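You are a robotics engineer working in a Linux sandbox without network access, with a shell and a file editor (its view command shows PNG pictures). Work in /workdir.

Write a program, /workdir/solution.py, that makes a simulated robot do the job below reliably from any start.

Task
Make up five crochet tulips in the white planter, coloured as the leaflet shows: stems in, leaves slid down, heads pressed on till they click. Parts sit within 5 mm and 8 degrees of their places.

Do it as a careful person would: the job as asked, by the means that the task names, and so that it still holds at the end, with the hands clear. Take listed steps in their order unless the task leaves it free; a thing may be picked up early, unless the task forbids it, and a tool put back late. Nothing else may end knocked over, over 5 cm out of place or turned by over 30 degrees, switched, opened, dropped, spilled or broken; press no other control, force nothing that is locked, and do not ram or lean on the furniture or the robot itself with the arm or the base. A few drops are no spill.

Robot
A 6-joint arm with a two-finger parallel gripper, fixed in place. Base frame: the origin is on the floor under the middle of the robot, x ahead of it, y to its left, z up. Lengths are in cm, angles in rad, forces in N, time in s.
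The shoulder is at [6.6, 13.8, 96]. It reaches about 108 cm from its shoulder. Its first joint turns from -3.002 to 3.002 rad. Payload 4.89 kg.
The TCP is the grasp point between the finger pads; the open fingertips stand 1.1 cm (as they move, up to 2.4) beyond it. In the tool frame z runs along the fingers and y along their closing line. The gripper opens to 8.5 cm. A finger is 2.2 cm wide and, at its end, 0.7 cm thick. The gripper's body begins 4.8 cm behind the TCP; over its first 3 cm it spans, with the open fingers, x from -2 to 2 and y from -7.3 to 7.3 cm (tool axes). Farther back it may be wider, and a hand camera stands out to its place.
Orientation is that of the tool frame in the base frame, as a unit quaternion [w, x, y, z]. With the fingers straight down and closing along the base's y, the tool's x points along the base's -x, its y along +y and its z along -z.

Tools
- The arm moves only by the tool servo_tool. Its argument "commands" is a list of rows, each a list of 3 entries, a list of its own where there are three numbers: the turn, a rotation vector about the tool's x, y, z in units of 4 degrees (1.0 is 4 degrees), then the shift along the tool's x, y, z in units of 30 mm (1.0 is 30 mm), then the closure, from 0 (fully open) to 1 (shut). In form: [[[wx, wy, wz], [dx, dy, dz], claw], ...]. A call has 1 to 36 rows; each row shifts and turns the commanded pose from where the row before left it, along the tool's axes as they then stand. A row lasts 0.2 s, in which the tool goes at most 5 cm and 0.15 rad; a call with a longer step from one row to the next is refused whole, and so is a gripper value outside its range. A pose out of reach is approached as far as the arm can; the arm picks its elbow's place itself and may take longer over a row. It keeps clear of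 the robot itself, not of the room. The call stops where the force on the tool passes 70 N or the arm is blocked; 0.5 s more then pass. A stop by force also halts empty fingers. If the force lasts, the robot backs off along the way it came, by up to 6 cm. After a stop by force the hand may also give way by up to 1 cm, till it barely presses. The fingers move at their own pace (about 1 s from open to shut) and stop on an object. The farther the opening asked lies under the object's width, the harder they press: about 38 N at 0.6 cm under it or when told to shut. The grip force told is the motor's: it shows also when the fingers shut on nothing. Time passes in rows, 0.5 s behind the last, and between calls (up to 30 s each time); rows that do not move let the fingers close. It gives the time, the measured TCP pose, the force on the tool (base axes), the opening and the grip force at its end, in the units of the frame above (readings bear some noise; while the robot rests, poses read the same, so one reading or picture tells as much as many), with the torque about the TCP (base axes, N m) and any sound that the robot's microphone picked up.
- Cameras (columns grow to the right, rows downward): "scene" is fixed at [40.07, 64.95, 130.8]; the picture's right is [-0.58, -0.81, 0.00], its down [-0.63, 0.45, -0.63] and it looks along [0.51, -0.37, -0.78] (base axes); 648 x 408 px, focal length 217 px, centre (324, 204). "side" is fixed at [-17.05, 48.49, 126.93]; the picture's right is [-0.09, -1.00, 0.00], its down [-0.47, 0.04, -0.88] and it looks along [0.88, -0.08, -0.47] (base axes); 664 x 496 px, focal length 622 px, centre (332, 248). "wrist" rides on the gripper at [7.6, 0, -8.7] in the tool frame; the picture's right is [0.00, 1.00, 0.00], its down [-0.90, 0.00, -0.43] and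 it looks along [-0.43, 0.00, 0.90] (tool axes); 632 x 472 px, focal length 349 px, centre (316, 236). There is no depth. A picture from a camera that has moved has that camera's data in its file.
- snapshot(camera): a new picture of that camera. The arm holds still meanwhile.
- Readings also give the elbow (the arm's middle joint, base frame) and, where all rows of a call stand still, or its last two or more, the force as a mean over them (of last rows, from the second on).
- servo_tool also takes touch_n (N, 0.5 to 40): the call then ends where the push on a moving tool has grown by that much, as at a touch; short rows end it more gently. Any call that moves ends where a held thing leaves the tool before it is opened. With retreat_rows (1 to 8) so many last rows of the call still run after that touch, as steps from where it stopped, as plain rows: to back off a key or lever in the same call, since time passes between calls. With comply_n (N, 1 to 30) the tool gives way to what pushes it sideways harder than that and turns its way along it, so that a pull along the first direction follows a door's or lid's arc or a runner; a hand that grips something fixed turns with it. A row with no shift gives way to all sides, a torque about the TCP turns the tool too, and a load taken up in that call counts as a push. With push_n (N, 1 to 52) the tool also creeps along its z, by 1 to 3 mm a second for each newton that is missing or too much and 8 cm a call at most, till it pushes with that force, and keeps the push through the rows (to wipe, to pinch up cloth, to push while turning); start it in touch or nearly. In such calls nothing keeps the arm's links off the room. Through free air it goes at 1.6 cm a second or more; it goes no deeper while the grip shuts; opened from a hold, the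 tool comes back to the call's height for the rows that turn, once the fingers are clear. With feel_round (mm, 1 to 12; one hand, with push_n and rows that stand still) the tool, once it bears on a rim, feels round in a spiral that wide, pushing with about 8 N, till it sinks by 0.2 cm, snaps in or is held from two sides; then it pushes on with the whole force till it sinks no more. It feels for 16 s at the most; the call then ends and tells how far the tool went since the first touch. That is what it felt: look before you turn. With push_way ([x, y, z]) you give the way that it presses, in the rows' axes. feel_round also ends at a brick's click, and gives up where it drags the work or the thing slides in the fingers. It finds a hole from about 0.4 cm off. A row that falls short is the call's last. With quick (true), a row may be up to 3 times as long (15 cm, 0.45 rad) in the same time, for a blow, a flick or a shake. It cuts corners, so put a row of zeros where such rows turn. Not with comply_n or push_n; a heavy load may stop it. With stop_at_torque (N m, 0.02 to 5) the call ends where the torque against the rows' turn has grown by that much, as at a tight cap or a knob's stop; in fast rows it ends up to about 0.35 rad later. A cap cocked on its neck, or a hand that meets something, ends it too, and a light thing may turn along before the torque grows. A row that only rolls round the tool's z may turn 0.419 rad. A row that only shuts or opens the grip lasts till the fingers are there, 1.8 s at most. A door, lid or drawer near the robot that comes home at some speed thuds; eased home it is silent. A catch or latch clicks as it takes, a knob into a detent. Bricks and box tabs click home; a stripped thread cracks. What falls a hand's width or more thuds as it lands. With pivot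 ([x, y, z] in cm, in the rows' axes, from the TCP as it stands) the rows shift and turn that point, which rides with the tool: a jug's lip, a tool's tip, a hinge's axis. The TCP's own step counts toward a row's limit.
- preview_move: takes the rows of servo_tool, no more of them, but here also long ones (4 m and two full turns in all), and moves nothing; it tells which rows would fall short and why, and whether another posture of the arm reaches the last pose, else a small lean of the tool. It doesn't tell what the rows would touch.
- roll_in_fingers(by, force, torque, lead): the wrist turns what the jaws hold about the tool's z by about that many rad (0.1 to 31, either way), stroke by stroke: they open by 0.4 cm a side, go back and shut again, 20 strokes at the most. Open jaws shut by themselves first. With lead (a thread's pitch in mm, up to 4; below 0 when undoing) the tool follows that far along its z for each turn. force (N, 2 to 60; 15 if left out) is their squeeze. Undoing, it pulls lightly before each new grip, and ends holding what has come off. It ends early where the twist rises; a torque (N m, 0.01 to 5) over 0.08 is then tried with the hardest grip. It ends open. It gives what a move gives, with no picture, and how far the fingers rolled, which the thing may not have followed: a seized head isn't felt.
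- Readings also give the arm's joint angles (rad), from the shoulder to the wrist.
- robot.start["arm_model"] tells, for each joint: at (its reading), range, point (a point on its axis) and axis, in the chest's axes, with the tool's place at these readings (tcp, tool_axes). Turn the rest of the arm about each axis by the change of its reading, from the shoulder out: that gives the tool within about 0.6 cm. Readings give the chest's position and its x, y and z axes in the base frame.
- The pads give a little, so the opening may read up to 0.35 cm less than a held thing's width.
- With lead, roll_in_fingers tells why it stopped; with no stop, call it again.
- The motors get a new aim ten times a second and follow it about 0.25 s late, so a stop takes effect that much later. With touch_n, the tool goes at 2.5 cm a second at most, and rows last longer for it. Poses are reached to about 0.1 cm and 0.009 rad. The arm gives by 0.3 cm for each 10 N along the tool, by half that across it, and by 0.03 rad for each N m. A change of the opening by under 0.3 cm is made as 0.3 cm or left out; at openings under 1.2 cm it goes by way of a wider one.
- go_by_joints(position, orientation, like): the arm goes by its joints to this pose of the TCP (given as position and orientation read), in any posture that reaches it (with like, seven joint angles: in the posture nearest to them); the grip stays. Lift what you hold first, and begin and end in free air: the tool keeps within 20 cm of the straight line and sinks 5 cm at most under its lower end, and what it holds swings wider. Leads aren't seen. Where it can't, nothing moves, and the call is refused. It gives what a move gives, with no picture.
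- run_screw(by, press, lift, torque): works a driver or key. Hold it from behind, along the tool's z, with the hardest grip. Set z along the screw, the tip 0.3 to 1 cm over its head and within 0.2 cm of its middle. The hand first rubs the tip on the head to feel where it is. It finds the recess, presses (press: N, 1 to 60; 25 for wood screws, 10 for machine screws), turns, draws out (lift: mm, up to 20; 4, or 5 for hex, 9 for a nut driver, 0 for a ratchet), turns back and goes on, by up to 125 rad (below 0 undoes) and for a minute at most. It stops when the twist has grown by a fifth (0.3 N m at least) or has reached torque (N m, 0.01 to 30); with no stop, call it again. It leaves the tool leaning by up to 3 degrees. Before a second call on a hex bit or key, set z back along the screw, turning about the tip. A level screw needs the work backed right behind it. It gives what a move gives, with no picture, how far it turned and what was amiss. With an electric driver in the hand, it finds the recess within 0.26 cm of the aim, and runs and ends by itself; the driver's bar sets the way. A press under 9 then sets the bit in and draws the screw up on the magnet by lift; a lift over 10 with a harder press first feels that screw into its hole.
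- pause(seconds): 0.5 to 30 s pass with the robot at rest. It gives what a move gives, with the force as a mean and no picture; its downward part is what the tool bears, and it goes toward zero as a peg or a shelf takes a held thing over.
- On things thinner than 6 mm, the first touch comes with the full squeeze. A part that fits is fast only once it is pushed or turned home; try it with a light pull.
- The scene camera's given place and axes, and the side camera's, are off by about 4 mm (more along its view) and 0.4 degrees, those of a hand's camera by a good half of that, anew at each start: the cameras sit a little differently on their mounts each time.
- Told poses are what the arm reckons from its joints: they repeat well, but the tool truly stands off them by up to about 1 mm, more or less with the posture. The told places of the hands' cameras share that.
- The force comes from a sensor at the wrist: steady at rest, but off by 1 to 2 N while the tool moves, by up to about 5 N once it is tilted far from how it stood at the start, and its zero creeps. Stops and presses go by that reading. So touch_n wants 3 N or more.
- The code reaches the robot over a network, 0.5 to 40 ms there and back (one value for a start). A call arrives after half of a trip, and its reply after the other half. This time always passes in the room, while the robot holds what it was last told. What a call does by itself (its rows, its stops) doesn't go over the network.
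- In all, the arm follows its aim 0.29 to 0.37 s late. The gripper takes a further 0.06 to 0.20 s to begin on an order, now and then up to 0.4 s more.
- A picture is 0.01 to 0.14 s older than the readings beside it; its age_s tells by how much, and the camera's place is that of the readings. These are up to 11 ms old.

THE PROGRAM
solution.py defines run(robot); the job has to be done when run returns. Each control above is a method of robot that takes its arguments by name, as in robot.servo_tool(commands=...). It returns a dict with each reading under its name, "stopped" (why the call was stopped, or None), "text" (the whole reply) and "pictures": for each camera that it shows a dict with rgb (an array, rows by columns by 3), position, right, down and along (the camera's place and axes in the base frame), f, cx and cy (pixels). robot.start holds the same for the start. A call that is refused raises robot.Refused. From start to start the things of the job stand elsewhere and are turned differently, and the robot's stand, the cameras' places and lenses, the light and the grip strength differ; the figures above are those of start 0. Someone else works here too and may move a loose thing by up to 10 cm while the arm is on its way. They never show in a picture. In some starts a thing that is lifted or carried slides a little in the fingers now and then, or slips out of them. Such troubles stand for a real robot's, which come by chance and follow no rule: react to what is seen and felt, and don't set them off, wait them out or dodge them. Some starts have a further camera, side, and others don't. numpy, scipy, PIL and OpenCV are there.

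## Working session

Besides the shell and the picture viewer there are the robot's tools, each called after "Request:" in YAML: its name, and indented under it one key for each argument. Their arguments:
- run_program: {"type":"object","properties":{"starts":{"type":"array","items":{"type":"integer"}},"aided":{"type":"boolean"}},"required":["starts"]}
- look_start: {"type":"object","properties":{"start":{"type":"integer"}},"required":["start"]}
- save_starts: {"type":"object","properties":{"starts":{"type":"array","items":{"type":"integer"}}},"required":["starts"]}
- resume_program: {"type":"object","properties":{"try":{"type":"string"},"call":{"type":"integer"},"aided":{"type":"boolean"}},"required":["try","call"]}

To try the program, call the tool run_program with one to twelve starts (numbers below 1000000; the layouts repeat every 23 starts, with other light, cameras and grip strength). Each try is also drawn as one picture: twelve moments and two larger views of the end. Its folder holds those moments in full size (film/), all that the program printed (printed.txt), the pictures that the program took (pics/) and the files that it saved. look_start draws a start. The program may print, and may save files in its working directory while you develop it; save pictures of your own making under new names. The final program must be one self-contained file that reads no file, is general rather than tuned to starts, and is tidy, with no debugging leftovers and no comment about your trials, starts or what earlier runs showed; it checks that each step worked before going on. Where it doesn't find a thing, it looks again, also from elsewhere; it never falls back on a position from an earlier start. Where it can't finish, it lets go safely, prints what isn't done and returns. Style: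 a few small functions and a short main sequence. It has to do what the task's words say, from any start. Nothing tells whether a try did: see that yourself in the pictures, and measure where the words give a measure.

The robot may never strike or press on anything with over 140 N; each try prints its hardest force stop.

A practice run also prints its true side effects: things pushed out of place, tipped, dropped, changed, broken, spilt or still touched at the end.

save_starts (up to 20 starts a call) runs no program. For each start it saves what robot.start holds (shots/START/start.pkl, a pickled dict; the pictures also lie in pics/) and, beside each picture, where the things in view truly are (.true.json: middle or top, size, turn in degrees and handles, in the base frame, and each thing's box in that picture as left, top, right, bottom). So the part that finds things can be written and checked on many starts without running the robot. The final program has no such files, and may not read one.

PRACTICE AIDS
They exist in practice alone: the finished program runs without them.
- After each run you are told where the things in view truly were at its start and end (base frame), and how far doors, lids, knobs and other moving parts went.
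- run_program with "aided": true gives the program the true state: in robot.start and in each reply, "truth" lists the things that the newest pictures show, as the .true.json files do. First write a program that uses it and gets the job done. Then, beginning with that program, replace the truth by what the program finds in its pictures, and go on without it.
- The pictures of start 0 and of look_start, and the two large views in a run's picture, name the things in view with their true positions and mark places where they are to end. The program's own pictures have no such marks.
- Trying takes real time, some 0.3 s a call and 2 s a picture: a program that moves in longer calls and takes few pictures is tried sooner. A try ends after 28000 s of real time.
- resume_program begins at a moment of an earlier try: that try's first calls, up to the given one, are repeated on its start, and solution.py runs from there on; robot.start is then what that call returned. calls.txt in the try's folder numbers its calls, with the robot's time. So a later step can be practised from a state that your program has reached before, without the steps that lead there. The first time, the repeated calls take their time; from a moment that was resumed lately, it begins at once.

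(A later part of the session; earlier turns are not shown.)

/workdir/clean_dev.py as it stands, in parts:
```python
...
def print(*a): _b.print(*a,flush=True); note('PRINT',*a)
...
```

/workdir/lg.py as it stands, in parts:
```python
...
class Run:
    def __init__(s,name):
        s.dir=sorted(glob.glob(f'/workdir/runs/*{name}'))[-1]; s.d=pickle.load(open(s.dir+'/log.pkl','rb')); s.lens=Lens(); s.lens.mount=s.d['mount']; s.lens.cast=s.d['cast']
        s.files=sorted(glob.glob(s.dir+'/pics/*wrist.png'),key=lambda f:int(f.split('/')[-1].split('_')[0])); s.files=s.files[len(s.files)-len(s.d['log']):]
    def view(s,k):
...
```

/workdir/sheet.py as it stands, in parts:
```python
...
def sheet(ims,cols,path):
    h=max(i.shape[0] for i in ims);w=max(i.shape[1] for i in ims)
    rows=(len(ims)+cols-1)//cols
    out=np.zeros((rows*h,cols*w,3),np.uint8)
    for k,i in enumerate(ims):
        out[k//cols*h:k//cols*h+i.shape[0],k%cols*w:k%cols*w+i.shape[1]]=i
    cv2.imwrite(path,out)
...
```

Request:
run_program:
  starts: [303,307,308,309,310]

```text
start 303: the program ran to its end; ended at 814 s after 439 calls; force stops 0; side effects: none; picture: runs/027_start303/film.png
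truly, at the start (base frame, cm): white planter middle [74.0, 39.2, 76.7], turned -42.0 degrees; tulip stem middle [55.0, 55.4, 81.5], turned -139.0 degrees; leaf pair middle [70.9, 28.6, 79.5], turned 19.0 degrees; tulip stem middle [58.4, 51.5, 81.5], turned -139.0 degrees; leaf pair middle [88.5, 27.6, 78.1], turned 59.0 degrees; tulip stem middle [58.9, 58.9, 81.5], turned -139.0 degrees; leaf pair middle [85.3, 12.9, 78.1], turned -135.0 degrees; tulip stem middle [62.3, 54.9, 81.5], turned -139.0 degrees; leaf pair middle [81.2, 15.3, 79.5], turned -139.0 degrees; tulip stem middle [64.5, 60.3, 81.5], turned -139.0 degrees; leaf pair middle [81.1, 4.3, 78.1], turned -85.0 degrees; pink tulip head middle [51.2, 37.1, 75.8], turned 139.0 degrees; yellow tulip head middle [75.9, 48.8, 75.8], turned -54.0 degrees; red tulip head middle [39.2, 53.7, 75.8], turned -159.0 degrees; yellow tulip head middle [48.0, 50.4, 77.1], turned -154.0 degrees; pink tulip head middle [52.1, 63.8, 75.8], turned -33.0 degrees
truly, at the end (base frame, cm): white planter middle [74.0, 39.2, 76.7], turned -42.0 degrees; tulip stem middle [70.2, 42.7, 82.7], turned -148.0 degrees; leaf pair middle [74.0, 39.1, 83.3], turned -131.0 degrees; tulip stem middle [66.3, 46.2, 82.7], turned -150.0 degrees; leaf pair middle [77.9, 35.8, 83.3], turned 48.0 degrees; tulip stem middle [77.9, 35.7, 82.7], turned -145.0 degrees; leaf pair middle [66.3, 46.2, 83.3], turned -131.0 degrees; tulip stem middle [74.0, 39.2, 82.7], turned -149.0 degrees; leaf pair middle [70.2, 42.8, 83.3], turned -131.0 degrees; tulip stem middle [81.8, 32.3, 82.7], turned -163.0 degrees; leaf pair middle [81.7, 32.3, 83.3], turned -132.0 degrees; pink tulip head middle [66.3, 46.2, 91.1], turned -173.0 degrees; yellow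 tulip head middle [77.9, 35.8, 91.1], turned -75.0 degrees; red tulip head middle [74.0, 39.2, 91.1], turned -127.0 degrees; yellow tulip head middle [70.2, 42.7, 91.1], turned 149.0 degrees; pink tulip head middle [81.8, 32.3, 91.1], turned -52.0 degrees

start 307: the program ran to its end; ended at 728 s after 403 calls; force stops 0; side effects: none; picture: runs/027_start307/film.png
truly, at the start (base frame, cm): white planter middle [59.7, -64.0, 76.7], turned -93.0 degrees; tulip stem middle [50.8, -35.9, 81.5], turned -180.0 degrees; leaf pair middle [42.0, -66.0, 79.5], turned 3.0 degrees; tulip stem middle [50.8, -41.1, 81.5], turned -180.0 degrees; leaf pair middle [44.6, -70.9, 79.5], turned 3.0 degrees; tulip stem middle [56.0, -35.9, 81.5], turned -180.0 degrees; leaf pair middle [49.0, -76.9, 78.1], turned -4.0 degrees; tulip stem middle [56.0, -41.1, 81.5], turned 180.0 degrees; leaf pair middle [45.2, -81.2, 79.5], turned 3.0 degrees; tulip stem middle [61.2, -38.5, 81.5], turned -180.0 degrees; leaf pair middle [40.4, -89.6, 78.1], turned 48.0 degrees; pink tulip head middle [48.1, -29.4, 75.8], turned 73.0 degrees; yellow tulip head middle [48.2, -53.7, 75.8], turned -104.0 degrees; red tulip head middle [41.5, -26.7, 75.8], turned -98.0 degrees; yellow tulip head middle [50.9, -46.9, 75.8], turned -95.0 degrees; pink tulip head middle [38.1, -43.9, 77.2], turned 78.0 degrees
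truly, at the end (base frame, cm): white planter middle [59.7, -64.0, 76.7], turned -93.0 degrees; tulip stem middle [59.9, -58.8, 82.7], turned 176.0 degrees; leaf pair middle [59.8, -58.8, 83.3], turned -4.0 degrees; tulip stem middle [60.2, -53.6, 82.7], turned -147.0 degrees; leaf pair middle [59.7, -63.9, 83.3], turned -4.0 degrees; tulip stem middle [59.7, -64.0, 82.7], turned -164.0 degrees; leaf pair middle [59.4, -69.1, 83.3], turned -4.0 degrees; tulip stem middle [59.4, -69.2, 82.7], turned 101.0 degrees; leaf pair middle [59.1, -74.4, 83.3], turned -4.0 degrees; tulip stem middle [59.2, -74.4, 82.7], turned 88.0 degrees; leaf pair middle [60.3, -53.6, 83.3], turned 178.0 degrees; pink tulip head middle [60.2, -53.6, 91.1], turned 117.0 degrees; yellow tulip head middle [59.9, -58.8, 91.1], turned 124.0 degrees; red tulip head middle [59.7, -64.0, 91.1], turned 162.0 degrees; yellow tulip head middle [59.4, -69.2, 91.1], turned -154.0 degrees; pink tulip head middle [59.2, -74.4, 91.1], turned 77.0 degrees

start 308: the program ran to its end; ended at 793 s after 415 calls; force stops 0; side effects: none; picture: runs/027_start308/film.png
truly, at the start (base frame, cm): white planter middle [59.5, -65.5, 76.7], turned -90.0 degrees; tulip stem middle [54.7, -42.3, 81.5], turned -176.0 degrees; leaf pair middle [40.7, -47.3, 78.1], turned -89.0 degrees; tulip stem middle [55.1, -47.5, 81.5], turned -176.0 degrees; leaf pair middle [41.4, -74.2, 78.1], turned 37.0 degrees; tulip stem middle [59.9, -42.0, 81.5], turned -176.0 degrees; leaf pair middle [41.7, -56.2, 78.1], turned -84.0 degrees; tulip stem middle [60.3, -47.1, 81.5], turned -176.0 degrees; leaf pair middle [55.2, -93.0, 78.1], turned -162.0 degrees; tulip stem middle [65.3, -44.2, 81.5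], turned -176.0 degrees; leaf pair middle [43.0, -91.1, 78.1], turned -129.0 degrees; pink tulip head middle [66.9, -61.3, 75.8], turned -158.0 degrees; yellow tulip head middle [54.9, -31.4, 75.8], turned 141.0 degrees; red tulip head middle [53.0, -63.6, 75.8], turned -48.0 degrees; yellow tulip head middle [47.9, -45.8, 77.2], turned 98.0 degrees; pink tulip head middle [72.1, -39.0, 75.8], turned -178.0 degrees
truly, at the end (base frame, cm): white planter middle [59.6, -65.5, 76.7], turned -90.0 degrees; tulip stem middle [59.6, -65.5, 82.7], turned -139.0 degrees; leaf pair middle [59.6, -65.6, 83.3], turned -177.0 degrees; tulip stem middle [59.6, -70.7, 82.7], turned 139.0 degrees; leaf pair middle [59.5, -70.7, 83.3], turned -2.0 degrees; tulip stem middle [59.5, -60.3, 82.7], turned 168.0 degrees; leaf pair middle [59.6, -75.9, 83.3], turned -177.0 degrees; tulip stem middle [59.5, -55.1, 82.7], turned -153.0 degrees; leaf pair middle [59.5, -55.1, 83.3], turned -180.0 degrees; tulip stem middle [59.6, -75.9, 82.7], turned 89.0 degrees; leaf pair middle [59.5, -60.3, 83.3], turned -1.0 degrees; pink tulip head middle [59.6, -75.8, 91.1], turned 111.0 degrees; yellow tulip head middle [59.6, -70.7, 91.1], turned -153.0 degrees; red tulip head middle [59.6, -65.5, 91.1], turned 42.0 degrees; yellow tulip head middle [59.5, -60.3, 91.1], turned 85.0 degrees; pink tulip head middle [59.5, -55.1, 91.1], turned 133.0 degrees

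start 309: the program ran to its end; ended at 649 s after 301 calls; force stops 0; side effects: none; picture: runs/027_start309/film.png
truly, at the start (base frame, cm): white planter middle [58.6, -55.8, 76.7], turned -89.0 degrees; tulip stem middle [59.2, -31.1, 81.5], turned 175.0 degrees; leaf pair middle [43.1, -49.9, 75.8], turned -2.0 degrees; tulip stem middle [58.7, -36.3, 81.5], turned 175.0 degrees; leaf pair middle [48.4, -83.4, 78.1], turned 179.0 degrees; tulip stem middle [64.4, -31.6, 81.5], turned 175.0 degrees; leaf pair middle [66.3, -58.6, 78.1], turned 80.0 degrees; tulip stem middle [63.9, -36.8, 81.5], turned 175.0 degrees; leaf pair middle [45.2, -63.7, 79.5], turned -44.0 degrees; tulip stem middle [69.3, -34.6, 81.5], turned 175.0 degrees; leaf pair middle [55.4, -74.5, 78.1], turned -21.0 degrees; pink tulip head middle [41.0, -31.4, 75.8], turned -24.0 degrees; yellow tulip head middle [59.4, -23.9, 75.8], turned 177.0 degrees; red tulip head middle [43.6, -20.0, 75.8], turned -148.0 degrees; yellow tulip head middle [49.4, -41.7, 77.2], turned 145.0 degrees; pink tulip head middle [69.4, -49.6, 75.8], turned -35.0 degrees
truly, at the end (base frame, cm): white planter middle [58.6, -55.8, 76.7], turned -89.0 degrees; tulip stem middle [58.6, -55.8, 82.7], turned 176.0 degrees; leaf pair middle [43.1, -49.9, 75.8], turned -2.0 degrees; tulip stem middle [58.5, -50.6, 82.7], turned -161.0 degrees; leaf pair middle [48.4, -83.4, 78.1], turned 179.0 degrees; tulip stem middle [58.7, -61.0, 82.7], turned -160.0 degrees; leaf pair middle [66.3, -58.6, 78.1], turned 80.0 degrees; tulip stem middle [58.7, -66.2, 82.7], turned 139.0 degrees; leaf pair middle [45.2, -63.7, 79.5], turned -44.0 degrees; tulip stem middle [64.9, -55.2, 74.4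], turned -4.0 degrees; leaf pair middle [55.4, -74.5, 78.1], turned -21.0 degrees; pink tulip head middle [41.0, -31.4, 75.8], turned -24.0 degrees; yellow tulip head middle [59.4, -23.9, 75.8], turned 177.0 degrees; red tulip head middle [43.6, -20.0, 75.8], turned -148.0 degrees; yellow tulip head middle [49.4, -41.7, 77.2], turned 145.0 degrees; pink tulip head middle [69.4, -49.6, 75.8], turned -35.0 degrees
Looking again: the part has slipped out of the fingers
Looking again: no grip gets a stem to its place
Looking again: no grip gets a stem to its place
Looking again: no grip gets a stem to its place
Looking again: no grip gets a stem to its place
Looking again: no grip gets a stem to its place
Looking again: no grip gets a stem to its place
Looking again: no grip gets a stem to its place
Looking again: no grip gets a stem to its place
Not done: the stem of tulip 1, the leaf of tulip 1, the leaf of tulip 2, the leaf of tulip 3, the leaf of tulip 4, the leaf of tulip 5, the head of tulip 3, the head of tulip 2, the head of tulip 4, the head of tulip 1, the head of tulip 5

start 310: the program ran to its end; ended at 840 s after 474 calls; force stops 0; side effects: none; picture: runs/027_start310/film.png
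truly, at the start (base frame, cm): white planter middle [50.1, -58.6, 76.7], turned -91.0 degrees; tulip stem middle [45.7, -31.7, 81.5], turned 176.0 degrees; leaf pair middle [31.5, -34.8, 78.1], turned 99.0 degrees; tulip stem middle [45.4, -36.9, 81.5], turned 176.0 degrees; leaf pair middle [57.4, -58.1, 78.1], turned -100.0 degrees; tulip stem middle [50.9, -32.1, 81.5], turned 176.0 degrees; leaf pair middle [31.1, -48.2, 78.1], turned -82.0 degrees; tulip stem middle [50.6, -37.3, 81.5], turned 176.0 degrees; leaf pair middle [35.4, -76.1, 79.5], turned -5.0 degrees; tulip stem middle [55.9, -35.1, 81.5], turned 176.0 degrees; leaf pair middle [40.4, -66.1, 78.1], turned -112.0 degrees; pink tulip head middle [35.9, -27.2, 77.2], turned 136.0 degrees; yellow tulip head middle [48.3, -76.5, 75.8], turned -155.0 degrees; red tulip head middle [42.7, -24.9, 75.8], turned 87.0 degrees; yellow tulip head middle [44.7, -51.2, 75.8], turned -16.0 degrees; pink tulip head middle [37.5, -44.4, 77.8], turned 180.0 degrees
truly, at the end (base frame, cm): white planter middle [50.2, -58.6, 76.7], turned -91.0 degrees; tulip stem middle [50.3, -53.4, 82.7], turned 175.0 degrees; leaf pair middle [50.1, -63.8, 83.3], turned 178.0 degrees; tulip stem middle [50.4, -48.2, 82.7], turned -127.0 degrees; leaf pair middle [50.4, -48.2, 83.3], turned -3.0 degrees; tulip stem middle [50.1, -63.8, 82.7], turned 170.0 degrees; leaf pair middle [50.1, -58.6, 83.3], turned -2.0 degrees; tulip stem middle [50.1, -58.6, 82.7], turned -150.0 degrees; leaf pair middle [50.3, -53.3, 83.3], turned -2.0 degrees; tulip stem middle [49.9, -68.9, 82.7], turned 151.0 degrees; leaf pair middle [50.0, -68.9, 83.3], turned -179.0 degrees; pink tulip head middle [50.4, -48.2, 91.1], turned 121.0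 degrees; yellow tulip head middle [50.3, -53.4, 91.1], turned 146.0 degrees; red tulip head middle [50.1, -58.6, 91.1], turned -127.0 degrees; yellow tulip head middle [50.1, -63.8, 91.1], turned 25.0 degrees; pink tulip head middle [49.9, -68.9, 91.1], turned -124.0 degrees
```

View /workdir/runs/026_start309/film.png

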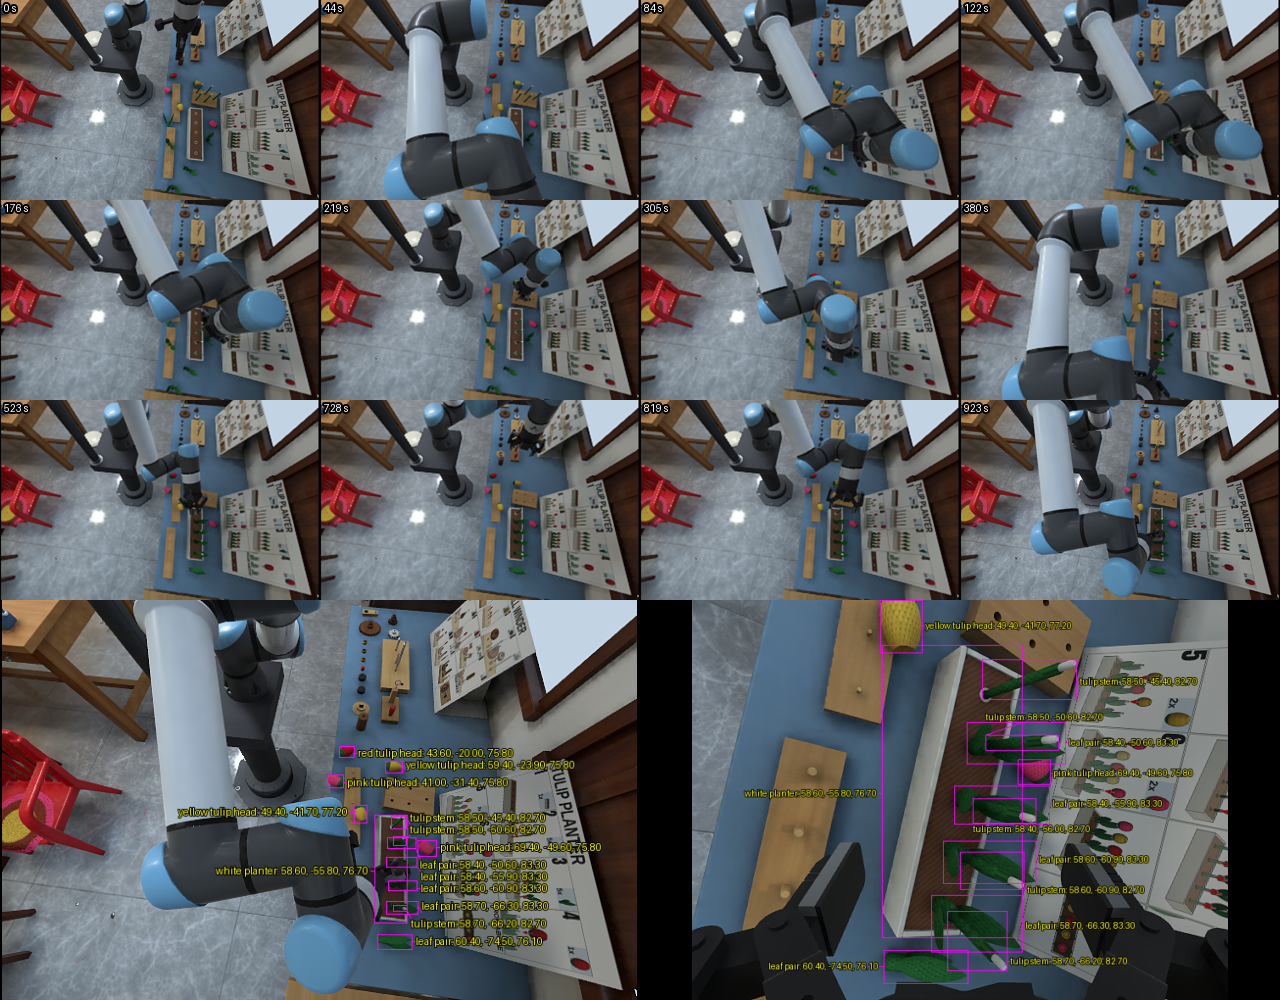

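```bash
cd /workdir; for s in 303 307 308 309 310; do echo == $s; cat runs/026_start$s/printed.txt | head -30; done; head -20 runs/026_start309/calls.txt | cut -c1-250; ls runs/026_start309/pics | head; cat runs/026_start309/pics/$(ls runs/026_start309/pics | grep json | tail -1)
```

```text
== 303
Looking again: the head does not go in
Looking again: the head does not go in
Looking again: the head does not go in
Looking again: the head does not go in
== 307
Looking again: the part has slipped out of the fingers
Looking again: the planter or its stem is not where it was
Looking again: the planter or its stem is not where it was
Looking again: the planter or its stem is not where it was
Looking again: the part has slipped out of the fingers
Looking again: the stem does not go in
Looking again: the part has slipped out of the fingers
Looking again: the head does not go in
Looking again: the head does not go in
Looking again: the head does not go in
Looking again: the part has slipped out of the fingers
Looking again: the head does not go in
Looking again: the head does not go in
Looking again: the head does not go in
Looking again: the part has slipped out of the fingers
Not done: the head of tulip 1
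== 308
Looking again: something is in the way of the head
Looking again: something is in the way of the head
Looking again: something is in the way of the head
== 309
Looking again: the part has slipped out of the fingers
Looking again: no grip gets a leaf to its place
Looking again: no grip gets a leaf to its place
Looking again: no grip gets a leaf to its place
Looking again: no grip gets a leaf to its place
Looking again: no grip gets a leaf to its place
Looking again: no grip gets a leaf to its place
Looking again: no grip gets a leaf to its place
Looking again: no grip gets a leaf to its place
Not done: the leaf of tulip 1, the head of tulip 3, the head of tulip 2, the head of tulip 4, the head of tulip 1, the head of tulip 5
== 310
Looking again: a leaf is not where it was
Looking again: the part has slipped out of the fingers
Looking again: something is in the way of the leaf
Looking again: something is in the way of the leaf
Looking again: something is in the way of the leaf
Looking again: something is in the way of the leaf
Looking again: something is in the way of the leaf
Looking again: something is in the way of the leaf
Looking again: something is in the way of the leaf
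Looking again: something is in the way of the leaf
Not done: the leaf of tulip 1, the head of tulip 3, the head of tulip 2, the head of tulip 4, the head of tulip 1, the head of tulip 5
1 3.3 s servo_tool
2 3.4 s snapshot
3 7.5 s servo_tool
4 7.6 s snapshot
5 15.5 s servo_tool
6 17.6 s servo_tool
7 17.6 s snapshot
8 25.5 s servo_tool
9 28.2 s servo_tool
10 28.2 s snapshot
11 31.1 s servo_tool
12 31.2 s snapshot
13 34.3 s servo_tool
14 34.3 s snapshot
15 39.2 s servo_tool
16 39.3 s snapshot
17 41.8 s servo_tool
18 41.8 s snapshot
19 44.3 s servo_tool
20 44.4 s snapshot
000_scene.json
000_scene.png
000_side.json
000_side.png
000_wrist.json
000_wrist.png
002_wrist.json
002_wrist.png
005_wrist.json
005_wrist.png
{"position": [44.53, -56.02, 103.97], "right": [0.8471, 0.2286, 0.4798], "down": [0.2008, -0.9735, 0.1094], "along": [0.4921, 0.0036, -0.8706], "f": 348.8, "cx": 316.0, "cy": 236.0, "age_s": 0.036}
```

```bash
cd /workdir && cat src/d_parts.py src/e_find.py
```

```text
# ---------------------------------------------------------------- the things and their outlines

STEM_LENGTH, STEM_DEPTH, SOCKET_DEPTH, BLOCK_FLOOR = 14.2, 3.7, 1.2, 0.4
BLADE = shift([0.85, 0, 1.29]) @ turn(21.1 * DEG * Y)
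BLADE_EDGE = [[0, 0.22], [0.75, 0.67], [1.88, 1.03], [3.23, 1.17], [4.65, 1.04], [6.0, 0.69], [6.9, 0.35], [7.5, 0.03]]
CALYX = [[0, 0.66], [0.33, 1.13], [0.72, 1.36], [1.1, 1.52]]
PETALS = [[1.1, 1.5], [1.67, 1.69], [2.31, 1.77], [3.0, 1.76], [3.68, 1.6], [4.32, 1.33], [4.89, 0.97]]
HALF_TURN = turn(np.pi * Z)


def lathe(profile):
    """Points on a round body, from pairs of height and radius."""
    return np.concatenate([circle(r, 24) + z * Z for z, r in profile])


def block_solid(half):
    return solid(shift(half[2] * Z), half)


def rod(low, high, radius, x=0.0):
    return solid(shift([x, 0, (low + high) / 2]), [0, 0, (high - low) / 2 - radius], radius)


class Shape:
    """A kind of thing: convex pieces of one colour each, and solids for keeping clear of it."""

    def __init__(self, name, pieces, solids, middle, probes):
        self.name, self.pieces, self.solids, self.middle = name, pieces, solids, middle * Z
        self.colour = pieces[0][0]
        self.probes = [(label, np.reshape(points, (-1, 3)) - self.middle) for label, points in probes]


def stem_shape():
    pieces = [(GREEN, lathe([[0, 0.39], [13.0, 0.39]])), (PALE, lathe([[13.0, 0.265], [14.05, 0.265], [14.2, 0.15]]))]
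    return Shape("stem", pieces, [rod(0, STEM_LENGTH, 0.4)], 8.0, [(GREEN, np.outer(np.linspace(3.5, 12.5, 9), Z))])


def leaf_shape():
    blade = np.array([[0.175 * x * w, y * w, z] for z, w in BLADE_EDGE for x, y in ((1, 0), (-1, 0), (0, 1), (0, -1))])
    inner = np.array([[0, y, z] for z, w in ((1.5, 0.4), (3.3, 0.8), (5.0, 0.6), (6.6, 0)) for y in (-w, w)])
    sides = (BLADE, HALF_TURN @ BLADE)
    pieces = [(GREEN, lathe([[0.1, 0.87], [2.7, 0.87]]))] + [(GREEN, carry(side, blade)) for side in sides]
    solids = [solid(shift(1.4 * Z), [0.2, 0.2, 0.8], 0.6)]
    solids += [solid(side @ shift(z * Z), [0, y, length], 0.25)
               for side in sides for z, y, length in ((3.3, 0.85, 2.0), (4.2, 0.2, 3.15))]
    tube = [[0, y, z] for y in (-0.5, 0.5) for z in (0.4, 1.4, 2.4)]
    probes = np.concatenate([tube] + [carry(side, inner) for side in sides])
    return Shape("leaf", pieces, solids, 1.4, [(GREEN, probes)])


def head_shape(colour):
    solids = [solid(shift(z * Z), [0, 0, 0], radius) for z, radius in ((1.3, 1.4), (2.4, 1.8), (3.6, 1.5))]
    probes = [(colour, np.outer([1.8, 2.6, 3.4, 4.2, 4.6], Z)), (GREEN, np.outer([0.3, 0.6], Z))]
    return Shape("head", [(colour, lathe(PETALS)), (GREEN, lathe(CALYX))], solids, 2.4, probes)


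def box_shape(name, colour, half, face, extras=()):
    """A box that stands on the table; face is the part of it that has the colour."""
    top = face[:, 2].max()
    probes = grid(*(np.linspace(0.5 - size, size - 0.5, n) for size, n in zip(face.max(0), (7, 2))), [top - 0.2])
    return Shape(name, [(colour, face)], [block_solid(half), *extras], top - 0.2, [(colour, probes)])


def wood_shape(name, half, extras=()):
    return box_shape(name, WOOD, half, corners(*block_solid(half)), extras)


STEM, LEAF = stem_shape(), leaf_shape()
HEADS = {colour: head_shape(colour) for colour in (PINK, YELLOW, RED)}
BLOCK = wood_shape("block", [7.5, 4.5, 1.5])
RACK = wood_shape("rack", [12.7, 2.48, 0.7], [rod(1.0, 2.9, 0.35, x) for x in HOLES[:, 0]])
PLANTER = box_shape("planter", SOIL, [13.7, 3.7, 2.75], grid([-13.1, 13.1], [-3.1, 3.1], [5.5]).reshape(-1, 3))
RING = Shape("ring", [(PALE, lathe([[0, 0.69]]))], [], 0, [])
TIP = Shape("tip", [(GREEN, lathe([[9.5, 0.39], [13.0, 0.39]])), STEM.pieces[1]], [], STEM_LENGTH, [])
STANDING = (PLANTER, BLOCK, RACK)


class Thing:
    """A shape in a pose."""

    def __init__(self, shape, pose):
        self.shape, self.pose = shape, pose

    @property
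    def middle(self):
        return carry(self.pose, self.shape.middle[None])[0]

    @property
    def solids(self):
        return [(self.pose @ T, half, radius) for T, half, radius in self.shape.solids]


def outline(view, thing):
    """Points on a thing's outline in a view, their outward directions and the colour within."""
    hulls = []
    for label, cloud in thing.shape.pieces:
        cloud = carry(thing.pose, cloud)
        uv = view.project(cloud)
        order = cv2.convexHull(uv.astype(np.float32), returnPoints=False)[:, 0]
        order = np.append(order, order[0])
        outward = unit(np.diff(uv[order], axis=0))[:, ::-1] * [1, -1]
        hulls.append((label, cloud[order], uv[order], outward, np.linalg.norm(cloud.mean(0) - place(view.camera))))
    found = []
    for label, rim, uv, outward, depth in hulls:
        run = np.append(0, np.cumsum(np.linalg.norm(np.diff(uv, axis=0), axis=1)))
        count = int(np.clip(run[-1] / 5, 8, 70))
        side, part = np.divmod(np.interp((np.arange(count) + 0.5) / count * run[-1], run, np.arange(len(run))), 1)
        side = np.minimum(side.astype(int), len(outward) - 1)
        points = rim[side] + part[:, None] * (rim[side + 1] - rim[side])
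        seen = np.ones(count, bool)
        for other, _, other_uv, other_outward, other_depth in hulls:
            if other_uv is not uv and (other == label or other_depth < depth):
                seen &= np.sum((view.project(points)[:, None] - other_uv[:-1]) * other_outward, -1).max(1) > 1.5
        found.append((points[seen], outward[side[seen]], np.full(seen.sum(), label)))
    return [np.concatenate(column) for column in zip(*found)]


def edge_offsets(view, uv, outward, colours, reach):
    """How far outward from each pixel its colour ends; not a number where no edge is near."""
    steps = np.arange(-reach, reach + 4.0)
    labels = view.label_at(uv[:, None] + steps[:, None] * outward[:, None])
    inside = labels == colours[:, None]
    outside = ~inside & (labels != HIDDEN)
    ends = inside[:, :-3] & outside[:, 1:-2] & outside[:, 2:-1] & outside[:, 3:]
    offsets = steps[np.where(ends, np.abs(steps[:-3] + 0.5), np.inf).argmin(1)] + 0.5
    for _ in range(2):
        across = offsets[:, None] + np.linspace(-2, 2, 9)
        profile = pixels(view.rgb, uv[:, None] + across[..., None] * outward[:, None]).astype(float)
        contrast = profile[:, :1] - profile[:, -1:]
        share = np.sum((profile - profile[:, -1:]) * contrast, -1) / (np.sum(contrast ** 2, -1) + 1)
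        offsets = offsets - 2.25 + 0.5 * np.clip(share, 0, 1).sum(1)
    return np.where(ends.any(1), offsets, np.nan)


def compare(view, thing, screens, reach):
    """For each outline point in sight: how far the picture's edge is from it, and how it follows the pose."""
    points, outward, colours = outline(view, thing)
    eye, uv = place(view.camera), view.project(points)
    depth = (points - eye) @ axis(view.camera)
    seen = (view.label_at(uv + 3 * outward) != HIDDEN) & (depth > 3)
    for body in screens if seen.any() else ():
        seen &= ~blocks_sight(eye, points + 0.2 * unit(eye - points), body)
    if not seen.any():
        return np.zeros(0), np.zeros((0, 6))
    points, outward, uv = points[seen], outward[seen], uv[seen]
    pull = np.column_stack([view.f * outward, -np.sum(outward * (uv - view.centre), 1)]) @ view.camera[:3, :3].T
    pull /= depth[seen, None]
    slopes = np.hstack([pull, np.cross(points - thing.middle, pull)])
    return edge_offsets(view, uv, outward, colours[seen], reach), slopes


def support(thing, views, screens=(), slack=1.5):
    """The share of a thing's visible outline that lies on edges in the pictures, and how much is visible."""
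    offsets = np.concatenate([compare(view, thing, screens, int(slack) + 2)[0] for view in views])
    return np.sum(np.abs(offsets) < slack) / (len(offsets) + 3), len(offsets)


def fit(thing, views, screens=(), doubt=(2, 2, 2, 0.5, 0.5, 0.5), reach=12):
    """The thing moved so that its outline follows the pictures; doubt bounds its shift and turn."""
    moved, trust = Thing(thing.shape, thing.pose), np.diag(1 / np.square(doubt))
    for _ in range(16):
        error = np.append(moved.middle - thing.middle, rotvec(moved.pose @ inverse(thing.pose)))
        normal, push = trust.copy(), -trust @ error
        for view in views:
            offsets, slopes = compare(view, moved, screens, reach)
            found = np.isfinite(offsets)
            offsets, slopes = offsets[found], slopes[found]
            weights = 40 / (found.sum() + 20) / (1 + (3 * offsets / reach) ** 2)
            normal += slopes.T @ (weights[:, None] * slopes)
            push += slopes.T @ (weights * offsets)
        step = np.linalg.solve(normal, push)
        moved.pose = shift(moved.middle + step[:3]) @ turn(step[3:]) @ shift(-moved.middle) @ moved.pose
        change = np.linalg.norm(step * [1, 1, 1, 3, 3, 3])
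        if reach == 3 and change < 0.015:
            break
        reach = max(3, reach * 2 // 3) if change < 0.3 else reach
    return moved


# ---------------------------------------------------------------- finding the things

CELL = 0.4
SPACE_LOW, SPACE_HIGH = np.array([-56, -40, 0.2]), np.array([40, 24, 21])
YARN = (GREEN, PINK, RED, YELLOW)


class Evidence:
    """How well the pictures agree that each cell of the space over the table has a colour."""

    def __init__(self, views, planter):
        self.origin = planter.pose
        local = grid(*(np.arange(low, high, CELL) for low, high in zip(SPACE_LOW, SPACE_HIGH)))
        self.cells = carry(self.origin, local.reshape(-1, 3)).reshape(local.shape)
        labels = np.array([view.label_of(self.cells) for view in views])
        self.share = {}
        for colour in YARN + (WOOD, SOIL):
            ayes = (labels == colour).sum(0)
            some = ayes >= 2
            noes = np.zeros(some.sum())
            for view, seen in zip(views, labels[:, some]):
                weight = np.select([np.isin(seen, (HIDDEN, OTHER)), np.isin(seen, YARN)], [0, 0.2], 1)
                screened = blocks_sight(place(view.camera), self.cells[some] + 0.5 * Z, planter.solids[0])
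                noes += weight * (seen != colour) * ~screened
            self.share[colour] = np.zeros(some.shape, np.float32)
            self.share[colour][some] = ayes[some] / (ayes[some] + 1.5 * noes + 1)

    def explain(self, thing):
        """Clears the cells that a thing takes up, so that it is not found twice."""
        for colour, _ in thing.shape.probes:
            cells = np.nonzero(self.share[colour])
            near = np.min([distance(self.cells[cells], body) for body in thing.solids], 0) < 0.6
            self.share[colour][tuple(index[near] for index in cells)] = 0

    def keep_within(self, ground):
        """Clears the cells beside the table and on the leaflet."""
        for colour, share in self.share.items():
            cells = np.nonzero(share)
            points, overhang = self.cells[cells], 8.0 if colour == GREEN else 3.0
            share[cells] *= (ground.inside(points) > -overhang) & (distance(points, ground.walls[0]) > 0.3)

    def guesses(self, shape, count=5):
        """The poses that put the most of a shape into cells of its colours."""
        turns, rim = turns_of(shape), 20
        thick = ndimage.uniform_filter(self.share[shape.colour], 3)
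        if shape in STANDING:
            thick *= np.abs(self.cells[..., 2] - place(self.origin)[2] - shape.middle[2]) < 0.55 * CELL
        budget = int(2e7 / len(turns) / sum(len(points) for _, points in shape.probes))
        cells = np.argwhere(thick > 0.1)
        cells = cells[np.argsort(-thick[tuple(cells.T)])[:budget]]
        middles, scores = self.cells[tuple(cells.T)], 0
        for label, points in shape.probes:
            share = np.pad(ndimage.maximum_filter(self.share[label], 2) + self.share[label], rim) / 2
            strides = np.array(share.strides) // share.itemsize
            offsets = np.rint(carry(turns, points) / CELL).astype(int) @ strides
            scores = scores + share.take(((cells + rim) @ strides)[:, None, None] + offsets, mode="clip").sum(-1)
        scores /= sum(len(points) for _, points in shape.probes)
        while count and scores.max(initial=0) > 0.3:
            i, j = np.unravel_index(scores.argmax(), scores.shape)
            pose = shift(middles[i] - place(self.origin)) @ self.origin @ turns[j] @ shift(-shape.middle)
            pose[2, 3] = place(self.origin)[2] if shape in STANDING else pose[2, 3]
            yield Thing(shape, pose)
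            if shape.name == "head":
                yield Thing(shape, shift(middles[i] - shape.middle))
            alike = between(axis(turns), axis(turns[j])) < 0.6
            scores[np.ix_(np.linalg.norm(middles - middles[i], axis=1) < 2.0, alike)] = 0
            count -= 1


def directions(count):
    """Directions spread evenly over the sphere."""
    height = 1 - 2 * np.arange(count) / (count - 1)
    return heading(np.arange(count) * 2.39996) * np.sqrt(1 - height ** 2)[:, None] + height[:, None] * Z


def turns_of(shape):
    """A net over the ways in which a thing of this shape can be turned."""
    spins = turn(np.outer(np.arange(-np.pi / 2, np.pi / 2, (3 if shape in STANDING else 12) * DEG), Z))
    if shape in STANDING:
        return spins
    ways = directions(500 if shape is STEM else 200)
    tilts = frame(np.zeros(3), ways[(ways[:, 2] > -0.3) | (shape.name == "head")], [0.6, 0.8, 0.01])
    return (tilts[:, None] @ spins).reshape(-1, 4, 4) if shape is LEAF else tilts


class Ground:
    """A map of the table top: where it is bare, where it ends, and where the leaflet stands."""

    def __init__(self, views, planter):
        self.local = grid(np.arange(-70, 50, CELL), np.arange(-50, 50, CELL), [0])[:, :, 0]
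        self.origin, self.cells = planter.pose, carry(planter.pose, self.local)
        labels = np.array([view.label_of(self.cells) for view in views])
        blue, seen = (labels == TABLE).sum(0), (labels != HIDDEN).sum(0)
        patches, _ = ndimage.label(ndimage.binary_opening(blue >= np.maximum(1, 0.15 * seen), iterations=2))
        sizes = np.bincount(patches.ravel())
        self.bare = (patches > 0) & (sizes[patches] > 0.05 * sizes[1:].max(initial=0))
        if not self.bare.any():
            raise Trouble("the table is not in sight")
        self.rim = cv2.convexHull(self.cells[self.bare][:, :2].astype(np.float32))[:, 0]
        self.walls = self.leaflet()
        self.strange = ~self.bare & (seen >= 2) & ((labels == PALE).sum(0) < 0.5 * seen)

    def inside(self, points):
        """How far points are within the table's rim."""
        inward = unit(np.roll(self.rim, -1, 0) - self.rim)[:, ::-1] * [-1, 1]
        return (points[..., :2] @ inward.T - np.sum(self.rim * inward, 1)).min(-1)

    def leaflet(self):
        """Solids for the leaning leaflet and the wall, from the line where the table ends behind the planter."""
        beyond = ndimage.maximum_filter1d(np.roll(self.bare, -1, 1), 24, 1, origin=-12)
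        edge = self.local[self.bare & ~beyond & (self.local[..., 1] > 2)]
        angles = np.arange(-45, 45, 0.5) * DEG
        offsets = heading(angles + np.pi / 2) @ edge[np.abs(edge[:, 0]) < 18].T
        votes = np.array([np.histogram(row, np.arange(4, 34, CELL))[0] for row in offsets])
        i, j = np.unravel_index(ndimage.uniform_filter1d(votes * 1.0, 3, 1).argmax(), votes.shape)
        line = turn(angles[i] * Z) @ shift((4 + (j + 0.5) * CELL) * Y)
        along = carry(inverse(line), edge)
        along = along[(np.abs(along[:, 1]) < 0.7) & (np.abs(along[:, 0]) < 40), 0]
        foot = self.origin @ line @ shift(np.mean(np.percentile(along, [2, 98])) * X if len(along) else 0 * X)
        return [solid(foot @ turn(-27 * DEG * X) @ shift([0, 6, 15]), [22, 6, 15]),
                solid(foot @ shift([0, 29, 40]), [90, 10, 40])]

    def clutter(self, things):
        """Tall boxes over whatever else stands on the table."""
        strange = self.strange & (self.inside(self.cells) > 1.0)
        points = self.cells[strange]
        far = distance(points + 6 * Z, self.walls[0]) > 6
        for body in (body for thing in things for body in thing.solids):
            far &= distance(points, body) > 2.5
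        strange[strange] = far
        patches, count = ndimage.label(ndimage.binary_opening(strange, np.ones((3, 3))))
        boxes = [cv2.minAreaRect(self.cells[patches == k + 1][:, :2].astype(np.float32)) for k in range(count)]
        return [solid(level_pose([*centre, place(self.origin)[2] + 5, angle * DEG]), [size[0] / 2, size[1] / 2, 5], 1.0)
                for centre, size, angle in boxes]


def at_rest(thing):
    """Takes out the small tilt that the fit leaves in a thing which stands upright or a head which lies."""
    up = axis(thing.pose)
    for rest in [Z] + [unit(up * [1, 1, 0])] * bool(thing.shape.name == "head" and abs(up[2]) < 0.5):
        if between(up, rest) < 3.5 * DEG:
            thing.pose = shift(thing.middle) @ turn(np.cross(up, rest)) @ shift(-thing.middle) @ thing.pose
    return thing


def share_missing(thing, view, screens):
    """The share of a thing's body at which a picture shows only what lies behind it."""
    points = carry(thing.pose, thing.shape.probes[0][1] + thing.shape.middle)
    labels = view.label_of(points)
    for body in screens:
        labels[blocks_sight(place(view.camera), points, body)] = HIDDEN
    behind = (TABLE,) if thing.shape in STANDING else (TABLE, WOOD, SOIL) + (PALE,) * (thing.shape is not STEM)
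    return np.isin(labels, behind).sum() / (np.sum(labels != HIDDEN) + 2)


WANTED = ((PLANTER, 1), (BLOCK, 1), (RACK, 2),
          (HEADS[RED], 1), (HEADS[YELLOW], 2), (HEADS[PINK], 2), (LEAF, 5), (STEM, 5))


class Bench:
    """Everything that is known to be on the table."""

    def __init__(self, planter):
        self.planter, self.things, self.fixed = planter, [planter], []

    @property
    def level(self):
        return place(self.planter.pose)[2]

    def of(self, shape):
        return [thing for thing in self.things if thing.shape is shape]

    def screens(self, shape=None):
        """The boxes that may hide a part."""
        return [thing.solids[0] for thing in self.things if thing.shape in STANDING and shape not in STANDING]

    def solids(self, without=()):
        return self.fixed + [body for thing in self.things if thing not in without for body in thing.solids]

    def locate(self, guess, views):
        """The guess fitted to the pictures; boxes stand on the table, and stems in the block on their holes' floors."""
        screens = self.screens(guess.shape)
        if guess.shape in STANDING:
            return fit(guess, views, screens, (2, 2, 0.001, 0.001, 0.001, 0.3))
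        thing = fit(guess, views, screens)
        foot = np.append(thing.middle[:2], self.level + BLOCK_FLOOR)
        in_block = any(distance(foot, block.solids[0]) < 0 for block in self.of(BLOCK))
        if thing.shape is STEM and axis(thing.pose)[2] > 0.98 and in_block:
            return fit(Thing(STEM, shift(foot)), views, screens, (0.5, 0.5, 0.001, 0.01, 0.01, 0.01))
        return thing

    def confirm(self, guesses, views):
        """Adds the guess that fits the pictures best, if it fits well enough and is not known yet."""
        best, enough = None, 0
        for thing in (self.locate(guess, views) for guess in guesses):
            slack, least = (2.5, 0.4) if thing.shape in STANDING else (1.5, 0.55)
            share, count = support(thing, views, self.screens(thing.shape), slack)
            new = all(np.linalg.norm(thing.middle - other.middle) > 1.5 for other in self.of(thing.shape))
            if new and count > 30 and share > max(enough, least):
                best, enough = thing, share
            if enough > 0.78:
                break
        if best:
            best.share = enough  # dev
            self.things.append(at_rest(best))
        return best

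    def missing(self, load=None):
        """The shapes of which not all are found, on the table or in the hand."""
        return [shape for shape, count in WANTED if len(self.of(shape)) + bool(load and load.shape is shape) < count]

    def planted(self):
        """The parts that stand in the planter's row."""
        parts = [thing for thing in self.things if thing.shape not in STANDING]
        local = [(thing, inverse(self.planter.pose) @ thing.pose) for thing in parts]
        return [thing for thing, T in local if abs(T[0, 3]) < 12 and abs(T[1, 3]) < 1.2 and T[2, 2] > 0.9]

    def follow_row(self, row, motion, views):
        """Keeps the planted parts, which hide each other and go with the planter, unless the pictures deny them."""
        for thing in row:
            thing.pose = motion @ thing.pose
        for thing in row:
            screens = self.screens() + [body for other in row if other is not thing for body in other.solids]
            spins = {"stem": (), "leaf": (0, 30, -30, 60, -60, 90), "head": (0,)}[thing.shape.name]
            guesses = [Thing(thing.shape, thing.pose @ turn(spin * DEG * Z)) for spin in spins]
            fits = [fit(guess, views, screens, (0.3, 0.3, 0.3, 0.03, 0.03, 0.3), 6) for guess in guesses]
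            seen = max(fits, key=lambda fitted: support(fitted, views, screens)[0], default=thing)
            thing.share = support(seen, views, screens)[0]  # dev
            note("  row", thing.shape.name, place(inverse(self.planter.pose) @ seen.pose), rotvec(seen.pose @ inverse(thing.pose)) / DEG, round(thing.share, 2), round(np.mean([share_missing(seen, view, screens) for view in views]), 2))  # dev
            if np.mean([share_missing(seen, view, screens) for view in views]) < 0.15:
                thing.pose = at_rest(seen).pose
                self.things.append(thing)

    def study(self, views, load=None):
        """Finds everything anew, first where it was last."""
        row, before = self.planted(), self.planter.pose
        known, self.things = [thing for thing in self.things if thing not in row], []
        self.ground, evidence = Ground(views, self.planter), Evidence(views, self.planter)
        evidence.keep_within(self.ground)
        for shape, wanted in WANTED:
            last_seen = [[thing] for thing in known if thing.shape is shape]
            for guesses in last_seen + [evidence.guesses(shape) for _ in range(wanted)]:
                if shape in self.missing(load) and self.confirm(guesses, views):
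                    evidence.explain(self.things[-1])
            if shape is PLANTER:
                self.things = self.things or [self.planter]
                self.planter = self.things[0]
                self.follow_row(row, self.planter.pose @ inverse(before), views)
                for thing in self.things[1:]:
                    evidence.explain(thing)
        self.fixed = self.ground.walls + self.ground.clutter(self.things)

    def glance(self, view):
        """Raises Trouble if a picture shows that something is no longer where it was."""
        for thing in self.things:
            near = np.linalg.norm(thing.middle - place(view.camera)) < 45
            allowed = 0.25 if thing.shape in STANDING else 0.55
            if near and share_missing(thing, view, self.screens(thing.shape)) > allowed:
                raise Trouble(f"a {thing.shape.name} is not where it was")
```

```bash
cd /workdir && cat sheet.py; cat > calls.py <<'E'
import sys,glob
d=sorted(glob.glob(f'/workdir/runs/*{sys.argv[1]}'))[-1]
rows=[l.split() for l in open(d+'/calls.txt')]
pics=sorted(glob.glob(d+'/pics/*wrist.png'),key=lambda f:int(f.split('/')[-1].split('_')[0]))[1:]
snaps=[r for r in rows if r[3]=='snapshot']
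print(len(pics),len(snaps))
lo,hi=(int(sys.argv[2]),int(sys.argv[3])) if len(sys.argv)>2 else (0,9999)
print(' '.join(f"{k}:c{r[0]}@{float(r[1]):.0f}" for k,r in enumerate(snaps) if lo<=k<hi))
if len(sys.argv)>4:
    import cv2,numpy as np
    ks=eval(sys.argv[4]); ims=[]
    for k in ks:
        im=cv2.imread(pics[k]); cv2.putText(im,f"{k} c{snaps[k][0]}",(5,30),0,1,(255,255,255),2); ims.append(cv2.resize(im,None,fx=float(sys.argv[5]),fy=float(sys.argv[5]),interpolation=cv2.INTER_AREA))
    n=int(1400/ims[0].shape[1]); ims+=[ims[0]*0]*(-len(ims)%n)
    cv2.imwrite('/workdir/v/sheet.png',np.vstack([np.hstack(ims[i:i+n]) for i in range(0,len(ims),n)]))
E
python calls.py 026_start303 55 200 "range(62,92)" 0.36
```

```text
import pickle,numpy as np,cv2,sys
def sheet(ims,cols,path):
    h=max(i.shape[0] for i in ims);w=max(i.shape[1] for i in ims)
    rows=(len(ims)+cols-1)//cols
    out=np.zeros((rows*h,cols*w,3),np.uint8)
    for k,i in enumerate(ims):
        out[k//cols*h:k//cols*h+i.shape[0],k%cols*w:k%cols*w+i.shape[1]]=i
    cv2.imwrite(path,out)
if __name__=='__main__':
    cam=sys.argv[1];ims=[]
    for s in sys.argv[2:]:
        d=pickle.load(open(f'shots/{s}/start.pkl','rb'))
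        im=d['pictures'][cam]['rgb'][:,:,::-1].copy()
        cv2.putText(im,s,(5,25),0,0.9,(0,255,255),2)
        ims.append(im)
    sheet(ims,3,'v/sheet.png')
151 151
55:c284@516 56:c287@519 57:c297@536 58:c300@544 59:c308@562 60:c310@563 61:c320@580 62:c324@594 63:c335@626 64:c337@628 65:c343@635 66:c345@636 67:c351@643 68:c353@645 69:c362@665 70:c365@673 71:c367@680 72:c369@683 73:c371@688 74:c373@694 75:c375@696 76:c377@699 77:c379@702 78:c381@706 79:c385@726 80:c387@728 81:c393@734 82:c395@736 83:c401@743 84:c403@744 85:c412@766 86:c415@774 87:c418@783 88:c420@786 89:c422@790 90:c424@796 91:c426@799 92:c428@802 93:c430@805 94:c432@809 95:c436@830 96:c438@832 97:c444@838 98:c446@840 99:c452@846 100:c454@848 101:c463@869 102:c466@877 103:c469@886 104:c471@889 105:c473@894 106:c475@899 107:c477@902 108:c479@905 109:c481@908 110:c483@912 111:c486@931 112:c488@932 113:c495@941 114:c497@943 115:c504@952 116:c506@953 117:c515@974 118:c518@982 119:c521@991 120:c523@994 121:c525@999 122:c527@1004 123:c529@1007 124:c531@1010 125:c533@1013 126:c535@1017 127:c537@1033 128:c543@1042 129:c546@1052 130:c553@1066 131:c555@1068 132:c564@1081 133:c567@1088 134:c574@1106 135:c576@1107 136:c585@1121 137:c588@1129 138:c595@1146 139:c597@1147 140:c607@1164 141:c609@1169 142:c612@1173 143:c615@1178 144:c617@1181 145:c619@1186 146:c621@1191 147:c623@1194 148:c625@1197 149:c627@1200 150:c629@1204
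```

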